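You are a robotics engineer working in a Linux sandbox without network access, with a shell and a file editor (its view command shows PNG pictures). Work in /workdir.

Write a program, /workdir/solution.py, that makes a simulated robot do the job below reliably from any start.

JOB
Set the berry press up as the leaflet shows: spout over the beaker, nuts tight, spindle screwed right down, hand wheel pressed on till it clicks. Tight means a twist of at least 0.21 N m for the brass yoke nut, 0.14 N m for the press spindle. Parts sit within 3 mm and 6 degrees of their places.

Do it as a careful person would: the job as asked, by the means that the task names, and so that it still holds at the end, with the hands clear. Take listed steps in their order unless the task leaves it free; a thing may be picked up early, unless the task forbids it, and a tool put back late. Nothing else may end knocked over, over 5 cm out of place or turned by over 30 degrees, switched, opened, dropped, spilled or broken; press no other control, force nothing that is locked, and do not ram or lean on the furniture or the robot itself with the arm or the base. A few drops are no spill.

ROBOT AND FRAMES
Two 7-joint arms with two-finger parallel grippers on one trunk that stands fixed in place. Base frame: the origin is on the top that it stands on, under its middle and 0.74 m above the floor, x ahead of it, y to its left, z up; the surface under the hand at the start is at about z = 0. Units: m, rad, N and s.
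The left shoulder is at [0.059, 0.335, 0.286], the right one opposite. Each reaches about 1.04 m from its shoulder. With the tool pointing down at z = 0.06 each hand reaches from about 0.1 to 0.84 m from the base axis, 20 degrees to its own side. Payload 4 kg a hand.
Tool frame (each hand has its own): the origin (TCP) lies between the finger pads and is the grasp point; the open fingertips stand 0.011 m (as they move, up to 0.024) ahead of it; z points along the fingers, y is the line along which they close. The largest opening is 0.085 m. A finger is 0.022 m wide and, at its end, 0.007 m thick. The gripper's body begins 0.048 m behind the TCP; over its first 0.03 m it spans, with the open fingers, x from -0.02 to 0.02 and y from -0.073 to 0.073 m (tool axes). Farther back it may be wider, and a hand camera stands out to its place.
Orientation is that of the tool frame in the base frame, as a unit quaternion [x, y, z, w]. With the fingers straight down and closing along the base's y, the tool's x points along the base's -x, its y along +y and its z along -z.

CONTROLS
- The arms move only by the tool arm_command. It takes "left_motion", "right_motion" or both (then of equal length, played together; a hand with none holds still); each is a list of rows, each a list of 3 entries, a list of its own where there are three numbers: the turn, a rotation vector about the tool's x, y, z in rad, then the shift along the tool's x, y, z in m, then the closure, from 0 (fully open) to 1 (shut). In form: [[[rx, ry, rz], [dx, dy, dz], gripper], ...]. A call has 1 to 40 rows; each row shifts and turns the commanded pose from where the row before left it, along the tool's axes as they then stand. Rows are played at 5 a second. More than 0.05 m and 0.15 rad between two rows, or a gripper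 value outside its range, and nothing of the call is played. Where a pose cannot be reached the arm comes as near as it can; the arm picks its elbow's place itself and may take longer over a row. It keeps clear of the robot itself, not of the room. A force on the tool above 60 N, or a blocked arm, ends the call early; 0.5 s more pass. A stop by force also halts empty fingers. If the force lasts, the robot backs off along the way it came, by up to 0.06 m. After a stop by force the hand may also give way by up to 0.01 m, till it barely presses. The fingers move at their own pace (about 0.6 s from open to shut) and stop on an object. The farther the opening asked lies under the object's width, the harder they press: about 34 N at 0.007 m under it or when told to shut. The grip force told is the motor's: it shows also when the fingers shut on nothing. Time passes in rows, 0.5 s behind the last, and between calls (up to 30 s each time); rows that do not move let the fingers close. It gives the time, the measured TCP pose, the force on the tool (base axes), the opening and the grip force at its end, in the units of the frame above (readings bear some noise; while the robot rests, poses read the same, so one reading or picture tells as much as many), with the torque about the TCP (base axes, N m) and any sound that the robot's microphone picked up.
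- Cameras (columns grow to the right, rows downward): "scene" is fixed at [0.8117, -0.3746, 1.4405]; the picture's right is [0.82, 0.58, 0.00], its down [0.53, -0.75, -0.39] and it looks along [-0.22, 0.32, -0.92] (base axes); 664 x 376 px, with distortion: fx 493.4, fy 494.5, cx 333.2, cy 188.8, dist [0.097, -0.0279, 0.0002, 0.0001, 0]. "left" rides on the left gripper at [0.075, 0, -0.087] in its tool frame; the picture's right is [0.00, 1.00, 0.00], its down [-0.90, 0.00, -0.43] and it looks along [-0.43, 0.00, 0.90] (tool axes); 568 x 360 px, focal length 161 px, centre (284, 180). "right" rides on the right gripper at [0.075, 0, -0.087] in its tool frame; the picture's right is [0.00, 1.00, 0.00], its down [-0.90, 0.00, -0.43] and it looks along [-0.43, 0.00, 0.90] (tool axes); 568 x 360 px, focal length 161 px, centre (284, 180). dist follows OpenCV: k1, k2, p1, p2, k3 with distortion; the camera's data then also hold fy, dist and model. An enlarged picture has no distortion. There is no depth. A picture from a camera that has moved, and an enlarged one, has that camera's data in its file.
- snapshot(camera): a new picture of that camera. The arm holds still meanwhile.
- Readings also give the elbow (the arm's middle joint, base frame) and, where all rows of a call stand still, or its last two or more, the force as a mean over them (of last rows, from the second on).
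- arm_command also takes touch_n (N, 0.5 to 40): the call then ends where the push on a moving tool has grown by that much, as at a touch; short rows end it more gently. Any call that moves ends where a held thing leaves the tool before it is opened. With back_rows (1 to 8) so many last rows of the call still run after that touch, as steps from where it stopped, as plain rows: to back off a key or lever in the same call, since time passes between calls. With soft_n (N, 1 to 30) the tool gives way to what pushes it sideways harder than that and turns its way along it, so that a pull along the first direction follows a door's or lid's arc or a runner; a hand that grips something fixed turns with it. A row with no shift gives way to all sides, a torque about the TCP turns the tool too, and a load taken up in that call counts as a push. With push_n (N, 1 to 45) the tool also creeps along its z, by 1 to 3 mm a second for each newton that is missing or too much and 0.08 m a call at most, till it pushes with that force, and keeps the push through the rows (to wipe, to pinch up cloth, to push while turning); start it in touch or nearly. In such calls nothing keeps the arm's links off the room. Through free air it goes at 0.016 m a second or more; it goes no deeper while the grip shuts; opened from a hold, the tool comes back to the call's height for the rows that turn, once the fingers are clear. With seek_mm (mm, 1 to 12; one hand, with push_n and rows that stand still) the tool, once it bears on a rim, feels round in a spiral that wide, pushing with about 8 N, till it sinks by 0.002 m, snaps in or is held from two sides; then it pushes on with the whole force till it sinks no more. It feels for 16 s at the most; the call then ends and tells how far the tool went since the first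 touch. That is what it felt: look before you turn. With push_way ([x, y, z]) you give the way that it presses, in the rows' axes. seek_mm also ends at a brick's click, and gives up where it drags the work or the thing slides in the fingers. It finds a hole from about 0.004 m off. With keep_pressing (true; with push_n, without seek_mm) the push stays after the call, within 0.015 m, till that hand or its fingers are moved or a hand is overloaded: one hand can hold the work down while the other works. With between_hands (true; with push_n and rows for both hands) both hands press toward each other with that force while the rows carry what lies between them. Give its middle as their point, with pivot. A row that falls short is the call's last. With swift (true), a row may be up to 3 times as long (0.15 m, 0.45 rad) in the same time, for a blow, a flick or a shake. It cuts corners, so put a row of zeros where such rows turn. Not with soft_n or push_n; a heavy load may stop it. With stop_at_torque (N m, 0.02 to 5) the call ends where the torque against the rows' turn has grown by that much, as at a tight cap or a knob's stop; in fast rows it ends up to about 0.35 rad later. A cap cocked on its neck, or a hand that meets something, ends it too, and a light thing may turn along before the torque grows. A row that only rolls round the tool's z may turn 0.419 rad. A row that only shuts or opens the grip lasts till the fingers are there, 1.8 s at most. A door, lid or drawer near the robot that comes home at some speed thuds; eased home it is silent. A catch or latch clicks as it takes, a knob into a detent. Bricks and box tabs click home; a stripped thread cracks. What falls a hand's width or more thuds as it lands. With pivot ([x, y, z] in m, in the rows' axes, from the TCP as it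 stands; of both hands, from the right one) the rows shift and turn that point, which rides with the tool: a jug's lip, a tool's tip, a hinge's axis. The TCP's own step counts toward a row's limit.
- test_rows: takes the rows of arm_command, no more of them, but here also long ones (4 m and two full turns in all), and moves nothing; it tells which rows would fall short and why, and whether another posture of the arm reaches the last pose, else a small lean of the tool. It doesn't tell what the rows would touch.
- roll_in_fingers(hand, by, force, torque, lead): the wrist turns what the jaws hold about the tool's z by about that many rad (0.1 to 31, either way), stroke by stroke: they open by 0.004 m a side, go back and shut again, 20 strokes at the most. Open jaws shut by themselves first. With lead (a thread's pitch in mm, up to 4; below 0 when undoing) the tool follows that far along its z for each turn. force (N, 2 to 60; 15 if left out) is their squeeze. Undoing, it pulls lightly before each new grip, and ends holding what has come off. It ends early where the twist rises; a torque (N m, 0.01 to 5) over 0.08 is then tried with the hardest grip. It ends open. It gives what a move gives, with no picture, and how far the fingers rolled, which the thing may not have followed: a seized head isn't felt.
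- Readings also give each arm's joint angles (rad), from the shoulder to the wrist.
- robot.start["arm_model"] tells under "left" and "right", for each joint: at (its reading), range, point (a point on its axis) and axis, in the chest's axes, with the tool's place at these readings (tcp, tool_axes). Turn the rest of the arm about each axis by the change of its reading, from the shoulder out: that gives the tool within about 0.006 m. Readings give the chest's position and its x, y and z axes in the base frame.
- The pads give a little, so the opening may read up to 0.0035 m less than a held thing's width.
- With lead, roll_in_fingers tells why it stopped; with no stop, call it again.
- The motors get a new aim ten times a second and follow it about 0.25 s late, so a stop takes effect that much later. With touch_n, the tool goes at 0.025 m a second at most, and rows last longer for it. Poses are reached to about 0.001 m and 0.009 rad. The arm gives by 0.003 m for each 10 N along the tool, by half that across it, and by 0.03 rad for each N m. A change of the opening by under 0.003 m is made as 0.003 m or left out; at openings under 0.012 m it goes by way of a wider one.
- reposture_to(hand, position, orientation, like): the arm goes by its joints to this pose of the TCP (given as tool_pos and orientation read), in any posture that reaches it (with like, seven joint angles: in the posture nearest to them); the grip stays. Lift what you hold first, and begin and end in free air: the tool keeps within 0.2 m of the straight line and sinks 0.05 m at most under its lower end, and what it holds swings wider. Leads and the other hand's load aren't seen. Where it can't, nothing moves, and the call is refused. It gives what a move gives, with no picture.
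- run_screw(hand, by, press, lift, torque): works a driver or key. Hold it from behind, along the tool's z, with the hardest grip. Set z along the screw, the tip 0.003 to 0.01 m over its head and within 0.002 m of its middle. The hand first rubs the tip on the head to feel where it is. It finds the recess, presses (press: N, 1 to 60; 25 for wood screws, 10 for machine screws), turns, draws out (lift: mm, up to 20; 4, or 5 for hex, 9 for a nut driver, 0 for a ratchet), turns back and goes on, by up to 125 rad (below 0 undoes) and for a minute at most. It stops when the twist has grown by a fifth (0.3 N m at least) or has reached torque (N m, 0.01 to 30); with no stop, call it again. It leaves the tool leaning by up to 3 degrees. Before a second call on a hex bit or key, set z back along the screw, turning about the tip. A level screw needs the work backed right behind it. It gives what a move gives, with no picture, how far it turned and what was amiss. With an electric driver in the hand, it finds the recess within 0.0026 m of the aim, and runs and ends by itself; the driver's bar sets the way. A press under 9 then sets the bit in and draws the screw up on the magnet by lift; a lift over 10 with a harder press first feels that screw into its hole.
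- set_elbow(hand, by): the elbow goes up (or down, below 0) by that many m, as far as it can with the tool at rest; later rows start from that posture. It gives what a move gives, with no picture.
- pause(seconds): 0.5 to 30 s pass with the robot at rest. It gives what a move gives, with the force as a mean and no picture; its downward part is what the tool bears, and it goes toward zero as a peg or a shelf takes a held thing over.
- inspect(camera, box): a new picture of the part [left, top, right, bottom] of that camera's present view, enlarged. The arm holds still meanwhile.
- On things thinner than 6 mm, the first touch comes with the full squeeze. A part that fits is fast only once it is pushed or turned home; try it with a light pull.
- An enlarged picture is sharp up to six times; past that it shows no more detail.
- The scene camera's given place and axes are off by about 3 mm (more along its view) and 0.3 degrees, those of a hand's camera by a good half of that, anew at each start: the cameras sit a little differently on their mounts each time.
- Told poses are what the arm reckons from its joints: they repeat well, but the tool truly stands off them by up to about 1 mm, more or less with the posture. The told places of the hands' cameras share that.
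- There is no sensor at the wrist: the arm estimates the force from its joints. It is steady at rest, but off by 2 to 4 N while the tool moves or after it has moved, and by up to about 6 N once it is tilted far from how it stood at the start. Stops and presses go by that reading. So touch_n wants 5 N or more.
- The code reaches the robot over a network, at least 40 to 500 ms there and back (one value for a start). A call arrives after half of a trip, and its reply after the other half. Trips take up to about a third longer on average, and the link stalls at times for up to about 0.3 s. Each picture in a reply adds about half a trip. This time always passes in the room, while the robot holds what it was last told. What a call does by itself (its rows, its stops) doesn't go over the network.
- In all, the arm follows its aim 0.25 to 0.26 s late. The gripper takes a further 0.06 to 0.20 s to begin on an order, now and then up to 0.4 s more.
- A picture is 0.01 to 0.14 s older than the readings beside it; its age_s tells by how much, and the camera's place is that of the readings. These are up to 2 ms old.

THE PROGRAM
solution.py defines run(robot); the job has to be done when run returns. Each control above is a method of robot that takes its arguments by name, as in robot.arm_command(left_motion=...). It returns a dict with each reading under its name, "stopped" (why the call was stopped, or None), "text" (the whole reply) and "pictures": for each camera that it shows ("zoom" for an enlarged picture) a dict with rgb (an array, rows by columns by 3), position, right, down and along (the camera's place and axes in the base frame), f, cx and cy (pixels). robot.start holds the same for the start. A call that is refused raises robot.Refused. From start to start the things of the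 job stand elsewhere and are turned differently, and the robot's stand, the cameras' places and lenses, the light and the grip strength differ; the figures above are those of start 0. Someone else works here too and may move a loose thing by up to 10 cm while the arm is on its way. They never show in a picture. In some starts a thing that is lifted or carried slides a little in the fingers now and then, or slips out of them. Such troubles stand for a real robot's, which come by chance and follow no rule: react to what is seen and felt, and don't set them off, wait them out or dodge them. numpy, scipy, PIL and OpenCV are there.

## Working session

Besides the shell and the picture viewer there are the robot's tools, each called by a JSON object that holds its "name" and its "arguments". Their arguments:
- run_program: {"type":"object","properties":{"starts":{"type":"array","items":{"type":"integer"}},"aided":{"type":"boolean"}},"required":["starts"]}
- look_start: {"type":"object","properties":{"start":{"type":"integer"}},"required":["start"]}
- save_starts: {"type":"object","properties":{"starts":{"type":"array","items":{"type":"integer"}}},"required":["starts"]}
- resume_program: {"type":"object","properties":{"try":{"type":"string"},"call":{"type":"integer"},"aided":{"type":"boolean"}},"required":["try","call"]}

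Start 0 reads:
t: 0.0
left_tool_pos: [0.4245, 0.1769, 0.2706]
left_orientation: [-0.001, 1.0, -0.001, 0.0]
left_wrist_force: [0.0, 0.0, 0.0]
left_moment: [0.0, 0.0, 0.0]
left_opening: 0.0852
left_grasp_force: 0.0
left_joint angles: [-0.133, 0.321, -0.7, 1.677, 0.216, 1.222, 2.524]
left_elbow: [0.1868, 0.3539, 0.6859]
right_tool_pos: [0.4294, -0.1657, 0.2906]
right_orientation: [0.003, 1.0, 0.0, 0.0]
right_wrist_force: [0.0, 0.0, 0.0]
right_moment: [0.0, 0.0, 0.0]
right_opening: 0.0852
right_grasp_force: 0.1
right_joint angles: [-0.162, 0.349, -0.796, 1.602, 0.257, 1.3, 2.463]
right_elbow: [0.196, -0.3598, 0.6829]
chest position: [-0.0, 0.0, 0.2858]
chest axes: [[1.0, -0.0004, 0.0], [0.0004, 1.0, 0.0], [0.0, 0.0, 1.0]]
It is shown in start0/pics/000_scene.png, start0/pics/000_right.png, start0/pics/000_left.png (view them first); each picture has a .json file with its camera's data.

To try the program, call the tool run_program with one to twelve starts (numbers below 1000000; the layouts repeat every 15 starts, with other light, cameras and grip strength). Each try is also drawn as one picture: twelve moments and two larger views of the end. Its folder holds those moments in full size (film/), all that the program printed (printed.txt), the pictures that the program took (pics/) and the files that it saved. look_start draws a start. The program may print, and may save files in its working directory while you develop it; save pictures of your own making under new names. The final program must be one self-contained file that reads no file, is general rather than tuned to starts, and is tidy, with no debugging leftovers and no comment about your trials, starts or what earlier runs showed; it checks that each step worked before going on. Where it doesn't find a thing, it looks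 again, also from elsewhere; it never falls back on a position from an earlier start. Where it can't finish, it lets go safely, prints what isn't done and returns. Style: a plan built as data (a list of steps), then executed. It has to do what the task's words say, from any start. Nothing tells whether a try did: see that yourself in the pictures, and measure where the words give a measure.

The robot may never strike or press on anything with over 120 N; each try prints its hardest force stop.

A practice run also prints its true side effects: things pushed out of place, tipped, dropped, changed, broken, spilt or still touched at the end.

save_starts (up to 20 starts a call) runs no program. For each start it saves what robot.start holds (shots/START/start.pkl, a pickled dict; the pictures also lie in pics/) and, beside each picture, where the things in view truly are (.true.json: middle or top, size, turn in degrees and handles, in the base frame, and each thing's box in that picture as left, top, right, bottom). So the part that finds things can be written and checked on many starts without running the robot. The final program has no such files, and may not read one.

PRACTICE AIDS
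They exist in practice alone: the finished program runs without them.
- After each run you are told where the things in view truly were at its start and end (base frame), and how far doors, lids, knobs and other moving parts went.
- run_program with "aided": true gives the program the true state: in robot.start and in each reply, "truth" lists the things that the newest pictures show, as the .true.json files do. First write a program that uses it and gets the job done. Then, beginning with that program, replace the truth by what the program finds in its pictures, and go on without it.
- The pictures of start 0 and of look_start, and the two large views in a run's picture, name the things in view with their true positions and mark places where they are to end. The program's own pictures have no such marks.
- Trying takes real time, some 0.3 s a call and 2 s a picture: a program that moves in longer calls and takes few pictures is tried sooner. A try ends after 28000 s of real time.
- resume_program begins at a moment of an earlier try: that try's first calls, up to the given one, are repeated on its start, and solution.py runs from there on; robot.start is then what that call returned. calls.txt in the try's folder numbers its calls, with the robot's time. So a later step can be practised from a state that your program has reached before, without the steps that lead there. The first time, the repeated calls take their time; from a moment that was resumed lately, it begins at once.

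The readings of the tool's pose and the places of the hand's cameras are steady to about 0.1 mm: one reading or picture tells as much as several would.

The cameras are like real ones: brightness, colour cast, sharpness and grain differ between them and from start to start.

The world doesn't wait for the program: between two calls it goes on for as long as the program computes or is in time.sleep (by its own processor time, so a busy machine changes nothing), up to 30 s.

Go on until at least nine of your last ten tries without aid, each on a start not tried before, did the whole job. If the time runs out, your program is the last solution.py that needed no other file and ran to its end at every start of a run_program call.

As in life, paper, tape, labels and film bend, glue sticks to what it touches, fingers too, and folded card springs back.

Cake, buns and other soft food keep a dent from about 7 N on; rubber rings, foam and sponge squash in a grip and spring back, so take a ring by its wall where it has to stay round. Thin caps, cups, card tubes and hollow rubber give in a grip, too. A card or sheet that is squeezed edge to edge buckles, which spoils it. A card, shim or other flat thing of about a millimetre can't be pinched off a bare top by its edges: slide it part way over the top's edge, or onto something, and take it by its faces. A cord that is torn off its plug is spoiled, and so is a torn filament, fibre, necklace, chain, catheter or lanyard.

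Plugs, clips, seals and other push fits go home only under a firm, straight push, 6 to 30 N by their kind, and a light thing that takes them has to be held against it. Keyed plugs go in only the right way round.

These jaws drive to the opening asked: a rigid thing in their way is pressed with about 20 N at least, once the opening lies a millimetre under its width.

```bash
cd /workdir; ls -laR . | head -50; cat start0/pics/*.json | head -100
```

```text
.:
total 16
drwxr-xr-x  4 agent agent 4096 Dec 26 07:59 .
drwxr-xr-x 22 root  root  4096 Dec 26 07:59 ..
drwxr-xr-x  2 agent agent 4096 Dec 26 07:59 pics
drwxr-xr-x  3 agent agent 4096 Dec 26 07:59 start0

./pics:
total 8
drwxr-xr-x 2 agent agent 4096 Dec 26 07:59 .
drwxr-xr-x 4 agent agent 4096 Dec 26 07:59 ..

./start0:
total 12
drwxr-xr-x 3 agent agent 4096 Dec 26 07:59 .
drwxr-xr-x 4 agent agent 4096 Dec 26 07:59 ..
drwxr-xr-x 2 agent agent 4096 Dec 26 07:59 pics

./start0/pics:
total 964
drwxr-xr-x 2 agent agent   4096 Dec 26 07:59 .
drwxr-xr-x 3 agent agent   4096 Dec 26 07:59 ..
-rw-r--r-- 1 agent agent    197 Jan  1  1970 000_left.json
-rw-r--r-- 1 agent agent 282100 Jan  1  1970 000_left.png
-rw-r--r-- 1 agent agent    194 Jan  1  1970 000_right.json
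-rw-r--r-- 1 agent agent 343421 Jan  1  1970 000_right.png
-rw-r--r-- 1 agent agent    275 Jan  1  1970 000_scene.json
-rw-r--r-- 1 agent agent 336292 Jan  1  1970 000_scene.png
{"position": [0.3509, 0.1768, 0.3571], "right": [-0.0015, 1.0, -0.0027], "down": [0.9027, 0.0025, 0.4302], "along": [0.4302, -0.0018, -0.9027], "f": 161.1, "cx": 284.0, "cy": 180.0, "age_s": 0.132}{"position": [0.3547, -0.1645, 0.3775], "right": [0.0055, 1.0, -0.002], "down": [0.9028, -0.004, 0.43], "along": [0.4299, -0.0042, -0.9028], "f": 161.1, "cx": 284.0, "cy": 180.0, "age_s": 0.124}{"position": [0.8117, -0.3746, 1.4405], "right": [0.8179, 0.5753, 0.0], "down": [0.5296, -0.7528, -0.3909], "along": [-0.2249, 0.3198, -0.9204], "f": 493.4, "cx": 333.2, "cy": 188.8, "fy": 494.5, "dist": [0.097, -0.0279, 0.0002, 0.0001, 0], "model": "radial", "age_s": 0.114}
```

View /workdir/start0/pics/000_scene.png

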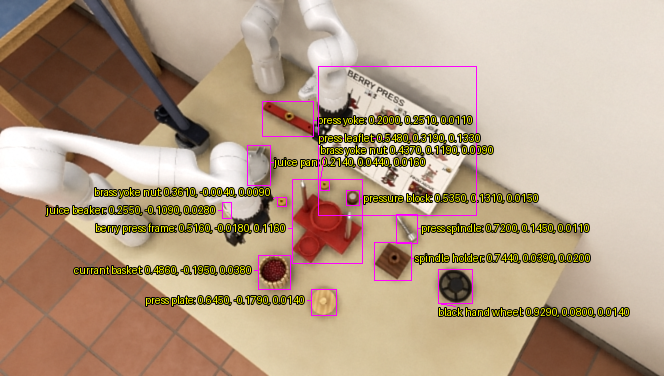

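View /workdir/start0/pics/000_right.png

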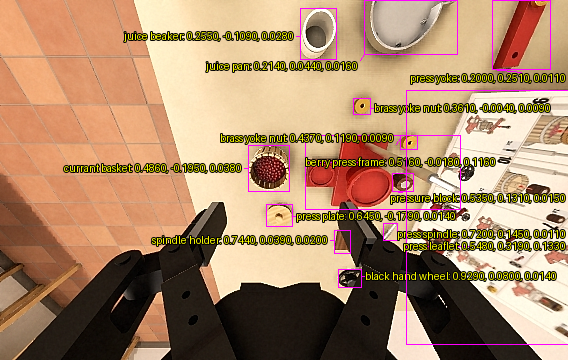

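View /workdir/start0/pics/000_left.png

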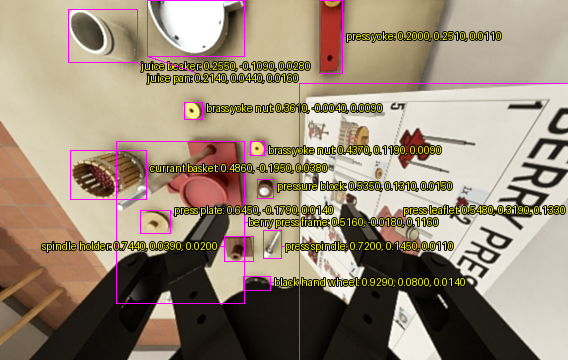

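{"name": "save_starts", "arguments": {"starts": [0,1,2,3,4,5,6,7,8,9,10,11,12,13,14]}}

```text
shots/0: start.pkl, pics/000_scene.true.json, pics/000_right.true.json, pics/000_left.true.json
shots/1: start.pkl, pics/000_scene.true.json, pics/000_right.true.json, pics/000_left.true.json
shots/2: start.pkl, pics/000_scene.true.json, pics/000_right.true.json, pics/000_left.true.json
shots/3: start.pkl, pics/000_scene.true.json, pics/000_right.true.json, pics/000_left.true.json
shots/4: start.pkl, pics/000_scene.true.json, pics/000_right.true.json, pics/000_left.true.json
shots/5: start.pkl, pics/000_scene.true.json, pics/000_right.true.json, pics/000_left.true.json
shots/6: start.pkl, pics/000_scene.true.json, pics/000_right.true.json, pics/000_left.true.json
shots/7: start.pkl, pics/000_scene.true.json, pics/000_right.true.json, pics/000_left.true.json
shots/8: start.pkl, pics/000_scene.true.json, pics/000_right.true.json, pics/000_left.true.json
shots/9: start.pkl, pics/000_scene.true.json, pics/000_right.true.json, pics/000_left.true.json
shots/10: start.pkl, pics/000_scene.true.json, pics/000_right.true.json, pics/000_left.true.json
shots/11: start.pkl, pics/000_scene.true.json, pics/000_right.true.json, pics/000_left.true.json
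shots/12: start.pkl, pics/000_scene.true.json, pics/000_right.true.json, pics/000_left.true.json
shots/13: start.pkl, pics/000_scene.true.json, pics/000_right.true.json, pics/000_left.true.json
shots/14: start.pkl, pics/000_scene.true.json, pics/000_right.true.json, pics/000_left.true.json
```

```bash
cd /workdir; nproc; free -g; python3 -V; python3 -c "import cv2, scipy, numpy; print(cv2.__version__, scipy.__version__, numpy.__version__)"; pip list 2>/dev/null | head -80
```

```text
2
               total        used        free      shared  buff/cache   available
Mem:               3           0           3           0           0           3
Swap:              0           0           0
Python 3.13.15
4.12.0 1.16.1 2.3.5
```

```bash
cd /workdir; python3 -c "
import cv2,numpy as np
ims=[cv2.imread(f'shots/{i}/pics/000_scene.png') for i in range(15)]
for k in range(0,15,4):
    s=ims[k:k+4]
    while len(s)<4: s.append(np.zeros_like(ims[0]))
    m=np.vstack([np.hstack(s[:2]),np.hstack(s[2:])])
    cv2.imwrite(f'pics/m{k}.png',cv2.resize(m,None,fx=1.4,fy=1.4,interpolation=cv2.INTER_CUBIC))
"
```

```text
(no output)
```

View /workdir/pics/m0.png

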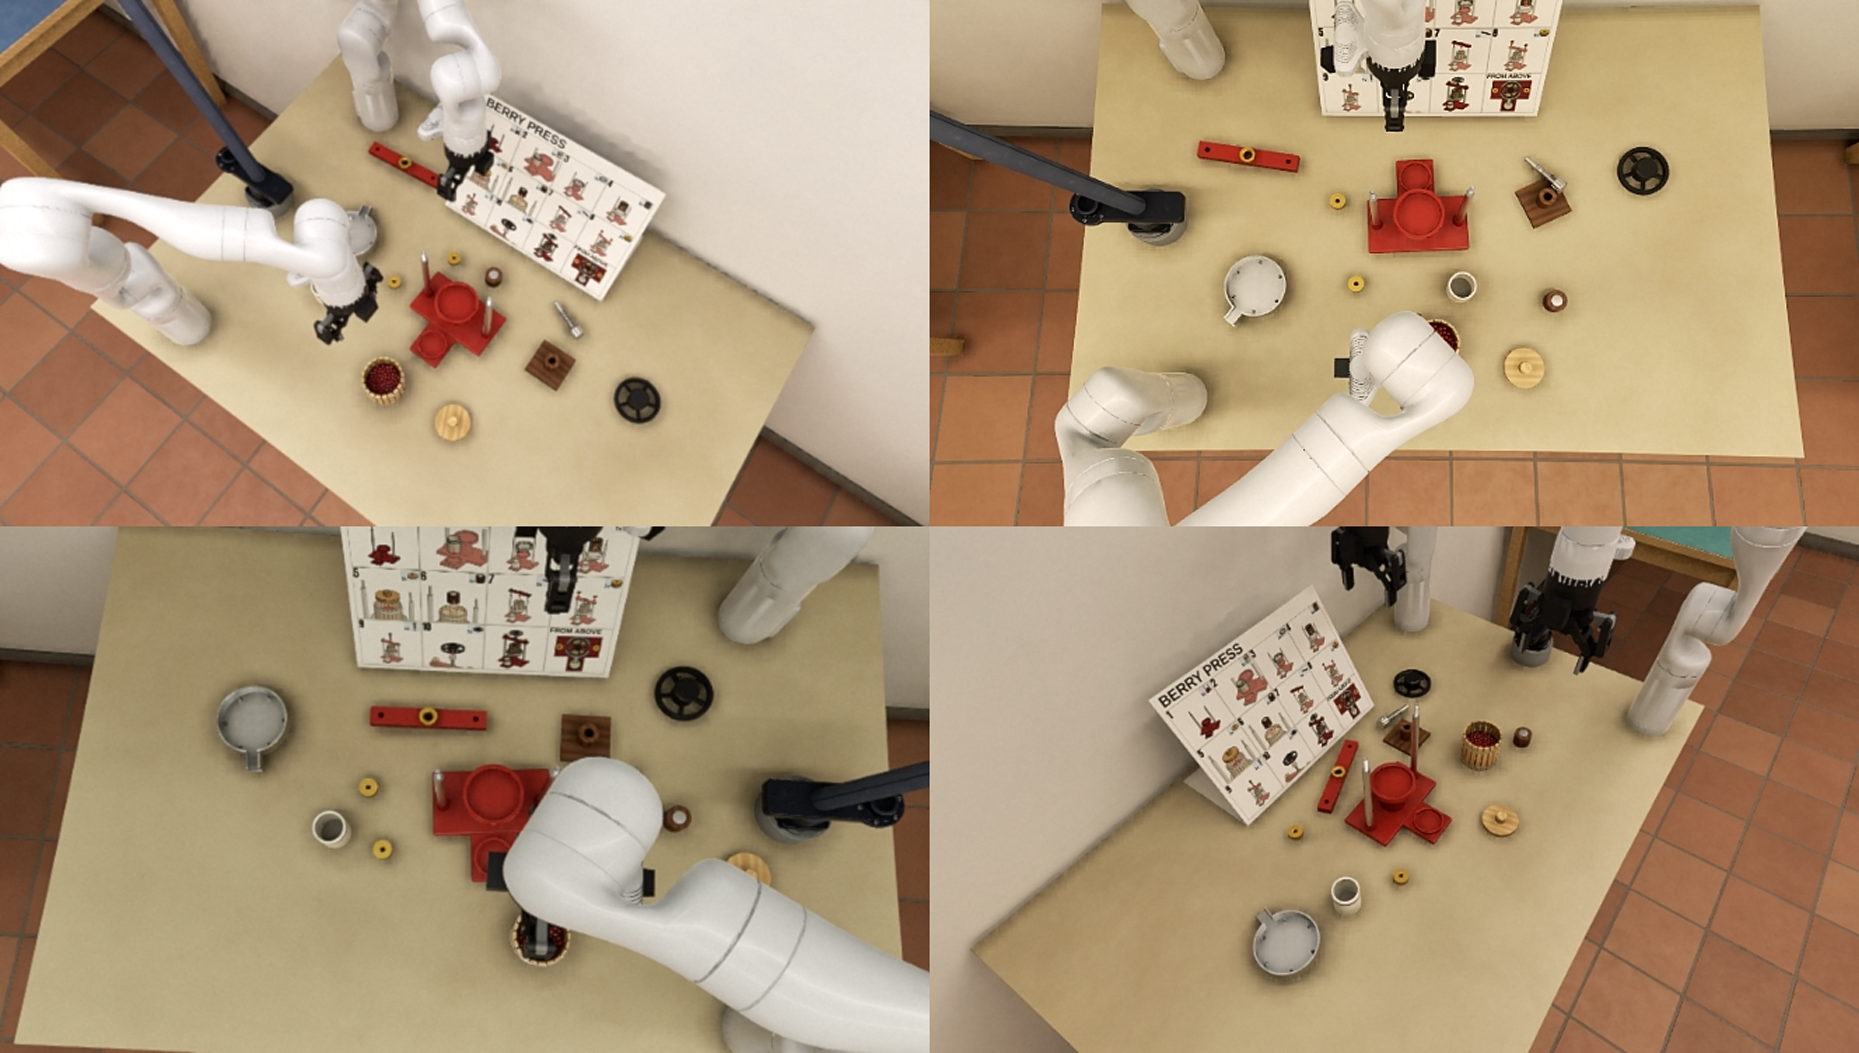

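```bash
cd /workdir; python3 -c "
import json
for i in range(15):
    seen={}
    for c in ('scene','left','right'):
        for t in json.load(open(f'shots/{i}/pics/000_{c}.true.json'))['things']:
            seen[(t['name'],tuple(t['centre']))]=t
    print('---',i)
    print('; '.join(f\"{t['name'].split()[-1]} {t['centre'][0]:.3f},{t['centre'][1]:.3f} {t['yaw']:.0f}\"+(f\" t{t['tilt']}\" if t['tilt'] else '') for t in seen.values()))
    if i==0: sz={t['name']:t['size'] for t in seen.values()}
    else:
        for t in seen.values():
            if sz.get(t['name'])!=t['size']: print('   SIZE',t['name'],t['size'])
"
```

```text
--- 0
frame 0.516,-0.018 -1; beaker 0.255,-0.109 -170; pan 0.214,0.044 -167; basket 0.486,-0.195 44; plate 0.645,-0.179 -62; block 0.535,0.131 -34; yoke 0.200,0.251 5; nut 0.361,-0.004 -129; nut 0.437,0.119 -179; spindle 0.720,0.145 -117 t84; wheel 0.929,0.080 -128; leaflet 0.548,0.319 0; holder 0.744,0.039 1
--- 1
frame 0.486,0.031 -177; beaker 0.567,-0.130 42; pan 0.180,-0.139 -36; basket 0.517,-0.233 87; plate 0.681,-0.274 3; block 0.741,-0.153 -91; yoke 0.161,0.125 -8; nut 0.372,-0.122 -55; nut 0.334,0.037 -179; spindle 0.728,0.094 176 t78; wheel 0.918,0.100 -165; leaflet 0.510,0.308 0; holder 0.728,0.041 25
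--- 2
frame 0.464,0.054 -174; beaker 0.714,0.082 -34; pan 0.859,-0.075 -172; basket 0.384,0.222 111; plate 0.068,0.106 -86; block 0.175,0.025 -43; yoke 0.580,-0.116 2; nut 0.634,0.106 5; nut 0.667,0.008 60; spindle 0.261,-0.006 150 t84; wheel 0.162,-0.189 83; leaflet 0.498,-0.300 -179; holder 0.320,-0.100 180
--- 3
frame 0.590,0.015 180; beaker 0.817,0.038 -162; pan 0.938,-0.008 -11; basket 0.373,0.063 -84; plate 0.501,0.185 106; block 0.280,0.121 76; yoke 0.597,-0.157 -160; nut 0.722,0.092 6; nut 0.761,-0.136 107; spindle 0.385,-0.159 94 t84; wheel 0.266,-0.188 91; leaflet 0.590,-0.321 179; holder 0.420,-0.100 180
--- 4
frame 0.427,-0.058 -101; beaker 0.205,-0.002 -65; pan 0.354,0.276 -102; basket 0.189,-0.197 -137; plate 0.212,-0.347 -143; block 0.393,-0.366 -90; yoke 0.603,0.257 117; nut 0.289,0.041 95; nut 0.443,0.122 -39; spindle 0.488,-0.263 -44 t91; wheel 0.534,-0.400 -83; holder 0.450,-0.230 -90; leaflet 0.669,-0.093 -88
--- 5
frame 0.490,-0.044 -3; beaker 0.387,-0.198 132; pan 0.217,0.038 175; basket 0.718,-0.102 -85; plate 0.749,-0.224 -144; block 0.556,0.120 71; yoke 0.275,0.151 -3; nut 0.342,0.002 111; nut 0.411,0.121 71; spindle 0.716,-0.011 -95 t84; wheel 0.796,0.124 -162; leaflet 0.440,0.311 2; holder 0.680,0.100 0
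--- 6
frame 0.499,0.010 -171; beaker 0.459,-0.217 -113; pan 0.210,-0.119 -96; basket 0.717,-0.016 -66; plate 0.615,-0.161 -25; block 0.836,-0.107 -35; yoke 0.229,0.196 -70; nut 0.344,0.016 -152; nut 0.344,-0.056 -149; spindle 0.744,0.174 -75 t84; wheel 0.879,0.068 -59; leaflet 0.524,0.316 0; holder 0.680,0.100 0
--- 7
frame 0.515,-0.110 95; beaker 0.287,-0.109 149; pan 0.137,-0.042 166; basket 0.477,0.099 46; plate 0.750,-0.201 -157; block 0.820,-0.098 -67; yoke 0.308,0.152 0; nut 0.362,0.097 -81; nut 0.255,0.018 165; spindle 0.725,0.060 169 t81; wheel 0.909,0.059 93; leaflet 0.543,0.300 3; holder 0.707,0.026 15
--- 8
frame 0.512,-0.052 -3; beaker 0.665,0.175 68; pan 0.884,0.048 -10; basket 0.332,0.156 54; plate 0.308,0.027 -92; block 0.150,-0.019 -10; yoke 0.752,-0.128 180; nut 0.647,0.091 -84; nut 0.727,-0.065 64; spindle 0.323,-0.044 -57 t84; wheel 0.174,-0.135 14; leaflet 0.478,-0.296 174; holder 0.320,-0.100 -180
--- 9
frame 0.342,-0.076 -92; beaker 0.185,0.008 154; pan 0.271,0.279 -21; basket 0.150,-0.107 -94; plate 0.316,-0.253 83; block 0.470,-0.344 136; yoke 0.463,0.255 -100; nut 0.321,0.141 103; nut 0.382,0.098 -164; spindle 0.503,-0.184 75 t78; wheel 0.615,-0.369 -44; holder 0.450,-0.230 -90; leaflet 0.664,-0.070 -89
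--- 10
frame 0.514,-0.025 4; beaker 0.349,-0.140 -137; pan 0.221,-0.022 86; basket 0.618,-0.205 -20; plate 0.774,-0.167 32; block 0.530,0.133 95; yoke 0.219,0.109 2; nut 0.485,-0.163 -136; nut 0.371,-0.055 167; spindle 0.673,0.061 -47 t78; wheel 0.925,0.043 -74; leaflet 0.462,0.296 1
--- 11
frame 0.587,0.118 -90; beaker 0.776,0.212 15; pan 0.854,0.010 -73; basket 0.326,0.092 -174; plate 0.163,0.169 144; block 0.155,-0.003 170; yoke 0.665,-0.130 -3; nut 0.728,0.087 65; nut 0.646,-0.038 124; spindle 0.461,0.005 -6 t84; wheel 0.193,-0.105 -20; leaflet 0.506,-0.321 180; holder 0.370,-0.100 180
--- 12
frame 0.352,-0.144 -39; beaker 0.167,-0.268 127; pan 0.105,0.126 -50; basket 0.503,-0.321 -67; plate 0.621,-0.483 -53; block 0.348,-0.378 -94; yoke 0.355,0.261 77; nut 0.180,-0.160 -137; nut 0.448,-0.016 117; spindle 0.628,-0.181 169 t84; wheel 0.710,-0.346 -125; leaflet 0.612,0.036 -46; holder 0.552,-0.198 -45
--- 13
frame 0.492,0.064 98; beaker 0.427,-0.214 61; pan 0.183,-0.104 172; basket 0.707,0.000 178; plate 0.672,-0.213 161; block 0.842,0.130 121; yoke 0.184,0.237 -96; nut 0.354,-0.012 176; nut 0.354,0.096 158; spindle 0.731,0.095 -50 t91; wheel 0.846,-0.010 171; leaflet 0.486,0.316 0; holder 0.680,0.100 0
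--- 14
frame 0.490,0.015 180; beaker 0.628,0.083 177; pan 0.866,-0.005 -80; basket 0.302,0.104 -8; plate 0.134,0.088 -28; block 0.147,-0.006 175; yoke 0.637,-0.149 -8; nut 0.646,-0.062 139; nut 0.437,-0.133 72; spindle 0.293,-0.102 29 t84; wheel 0.184,-0.188 -146; leaflet 0.484,-0.307 177; holder 0.320,-0.100 -180
```

View /workdir/pics/m4.png

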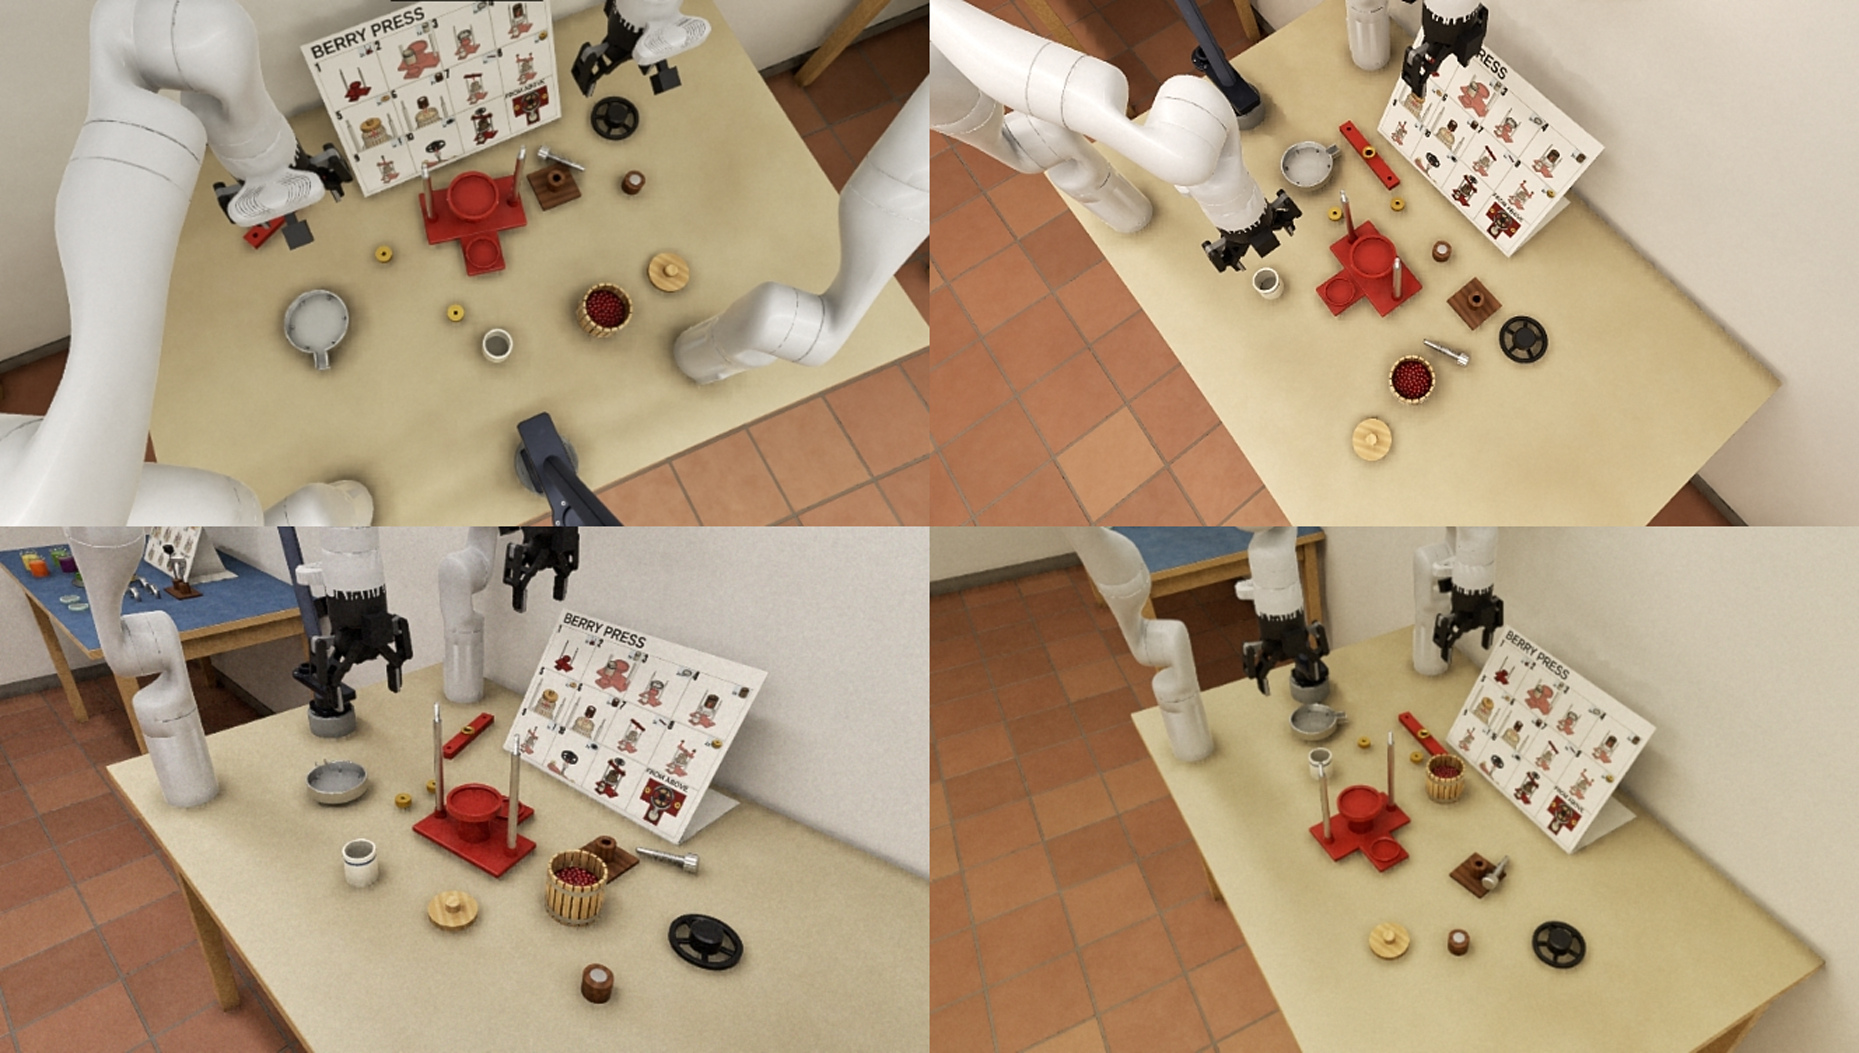

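```bash
cd /workdir; cat > solution.py <<'EOF'
import numpy as np
def run(robot):
    r = robot.inspect(camera="scene", box=[280, 0, 440, 90])
    print(r["text"])
    print({k:v for k,v in r["pictures"]["zoom"].items() if k!="rgb"}, r["pictures"]["zoom"]["rgb"].shape)
    r = robot.inspect(camera="scene", box=[290, 60, 400, 122])
    print({k:v for k,v in r["pictures"]["zoom"].items() if k!="rgb"}, r["pictures"]["zoom"]["rgb"].shape)
    r = robot.inspect(camera="scene", box=[100, 60, 230, 180])
    print({k:v for k,v in r["pictures"]["zoom"].items() if k!="rgb"}, r["pictures"]["zoom"]["rgb"].shape)
    for box in ([150,40,260,140],[150,90,230,160],[200,100,280,170],[190,60,270,130], [240,100,350,240]):
        r = robot.inspect(camera="scene", box=box)
        print({k:v for k,v in r["pictures"]["zoom"].items() if k!="rgb"}, r["pictures"]["zoom"]["rgb"].shape)
    print([a for a in dir(robot) if not a.startswith('_')])
EOF
```

```text
(no output)
```

{"name": "run_program", "arguments": {"starts": [3]}}

```text
start 3: the program ran to its end; ended at 1 s after 8 calls; force stops 0; side effects: none; picture: runs/002_start3/film.png
truly, at the start (base frame, m): berry press frame middle [0.59, 0.015, 0.116], turned 180.0 degrees; juice beaker middle [0.817, 0.038, 0.028], turned -162.0 degrees; juice pan middle [0.938, -0.008, 0.016], turned -11.0 degrees; currant basket middle [0.373, 0.063, 0.038], turned -84.0 degrees; press plate middle [0.501, 0.185, 0.014], turned 106.0 degrees; pressure block middle [0.28, 0.121, 0.015], turned 76.0 degrees; press yoke middle [0.597, -0.157, 0.011], turned -160.0 degrees; brass yoke nut middle [0.722, 0.092, 0.009], turned 6.0 degrees; brass yoke nut middle [0.761, -0.136, 0.009], turned 107.0 degrees; press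 spindle middle [0.385, -0.159, 0.011], turned 94.0 degrees; black hand wheel middle [0.266, -0.188, 0.014], turned 91.0 degrees; press leaflet middle [0.59, -0.321, 0.133], turned 179.0 degrees; spindle holder middle [0.42, -0.1, 0.02], turned 180.0 degrees
truly, at the end (base frame, m): berry press frame middle [0.59, 0.015, 0.116], turned 180.0 degrees; juice beaker middle [0.817, 0.038, 0.028], turned -162.0 degrees; juice pan middle [0.938, -0.008, 0.016], turned -11.0 degrees; currant basket middle [0.373, 0.063, 0.038], turned -84.0 degrees; press plate middle [0.501, 0.185, 0.014], turned 106.0 degrees; pressure block middle [0.28, 0.121, 0.015], turned 76.0 degrees; press yoke middle [0.597, -0.157, 0.011], turned -160.0 degrees; brass yoke nut middle [0.722, 0.092, 0.009], turned 6.0 degrees; brass yoke nut middle [0.761, -0.136, 0.009], turned 107.0 degrees; press spindle middle [0.385, -0.159, 0.011], turned 94.0 degrees; black hand wheel middle [0.266, -0.188, 0.014], turned 91.0 degrees; press leaflet middle [0.59, -0.321, 0.133], turned 179.0 degrees; spindle holder middle [0.42, -0.1, 0.02], turned 180.0 degrees
4.20 times; it has an f, cx and cy of its own
{'position': array([1.1058, 0.3515, 0.9229]), 'right': array([-0.5699,  0.8217,  0.    ]), 'down': array([ 0.6672,  0.4627, -0.5838]), 'along': array([-0.4797, -0.3327, -0.8119]), 'f': 1589.6, 'cx': 221.5, 'cy': 776.0, 'age_s': 0.121} (377, 664, 3)
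{'position': array([1.1058, 0.3515, 0.9229]), 'right': array([-0.5699,  0.8217,  0.    ]), 'down': array([ 0.6672,  0.4627, -0.5838]), 'along': array([-0.4797, -0.3327, -0.8119]), 'f': 2297.3, 'cx': 260.9, 'cy': 775.0, 'age_s': 0.105} (377, 664, 3)
{'position': array([1.1058, 0.3515, 0.9229]), 'right': array([-0.5699,  0.8217,  0.    ]), 'down': array([ 0.6672,  0.4627, -0.5838]), 'along': array([-0.4797, -0.3327, -0.8119]), 'f': 1209.8, 'cx': 855.4, 'cy': 403.9, 'age_s': 0.112} (377, 664, 3)
{'position': array([1.1058, 0.3515, 0.9229]), 'right': array([-0.5699,  0.8217,  0.    ]), 'down': array([ 0.6672,  0.4627, -0.5838]), 'along': array([-0.4797, -0.3327, -0.8119]), 'f': 1450.7, 'cx': 813.4, 'cy': 559.4, 'age_s': 0.119} (377, 664, 3)
{'position': array([1.1058, 0.3515, 0.9229]), 'right': array([-0.5699,  0.8217,  0.    ]), 'down': array([ 0.6672,  0.4627, -0.5838]), 'along': array([-0.4797, -0.3327, -0.8119]), 'f': 2062.0, 'cx': 1098.1, 'cy': 530.1, 'age_s': 0.113} (377, 664, 3)
{'position': array([1.1058, 0.3515, 0.9229]), 'right': array([-0.5699,  0.8217,  0.    ]), 'down': array([ 0.6672,  0.4627, -0.5838]), 'along': array([-0.4797, -0.3327, -0.8119]), 'f': 2055.0, 'cx': 832.5, 'cy': 477.4, 'age_s': 0.107} (377, 664, 3)
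{'position': array([1.1058, 0.3515, 0.9229]), 'right': array([-0.5699,  0.8217,  0.    ]), 'down': array([ 0.6672,  0.4627, -0.5838]), 'along': array([-0.4797, -0.3327, -0.8119]), 'f': 2064.3, 'cx': 886.5, 'cy': 691.8, 'age_s': 0.114} (377, 664, 3)
{'position': array([1.1058, 0.3515, 0.9229]), 'right': array([-0.5699,  0.8217,  0.    ]), 'down': array([ 0.6672,  0.4627, -0.5838]), 'along': array([-0.4797, -0.3327, -0.8119]), 'f': 1025.2, 'cx': 434.7, 'cy': 238.5, 'age_s': 0.132} (377, 664, 3)
['Refused', 'start']
```

```bash
cd /workdir; ls -R runs | head -60; python3 -c "
import cv2,numpy as np,glob
fs=sorted(glob.glob('runs/002_start3/pics/*zoom*.png'))
print(fs)
ims=[cv2.imread(f) for f in fs]
cv2.imwrite('pics/a.png',np.vstack([np.hstack(ims[2:4]),np.hstack(ims[4:6]),np.hstack(ims[6:8])]))
"
```

```text
runs:
002_start3

runs/002_start3:
calls.txt
film
film.png
pics
printed.txt
solution.py

runs/002_start3/film:
00_0s.png
01_0s.png
02_0s.png
03_0s.png
04_0s.png
05_0s.png
06_1s.png
07_1s.png
08_1s.png
09_1s.png
10_1s.png
11_1s.png

runs/002_start3/pics:
000_left.json
000_left.png
000_right.json
000_right.png
000_scene.json
000_scene.png
001_zoom.json
001_zoom.png
002_zoom.json
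002_zoom.png
003_zoom.json
003_zoom.png
004_zoom.json
004_zoom.png
005_zoom.json
005_zoom.png
006_zoom.json
006_zoom.png
007_zoom.json
007_zoom.png
008_zoom.json
008_zoom.png
['runs/002_start3/pics/001_zoom.png', 'runs/002_start3/pics/002_zoom.png', 'runs/002_start3/pics/003_zoom.png', 'runs/002_start3/pics/004_zoom.png', 'runs/002_start3/pics/005_zoom.png', 'runs/002_start3/pics/006_zoom.png', 'runs/002_start3/pics/007_zoom.png', 'runs/002_start3/pics/008_zoom.png']
```

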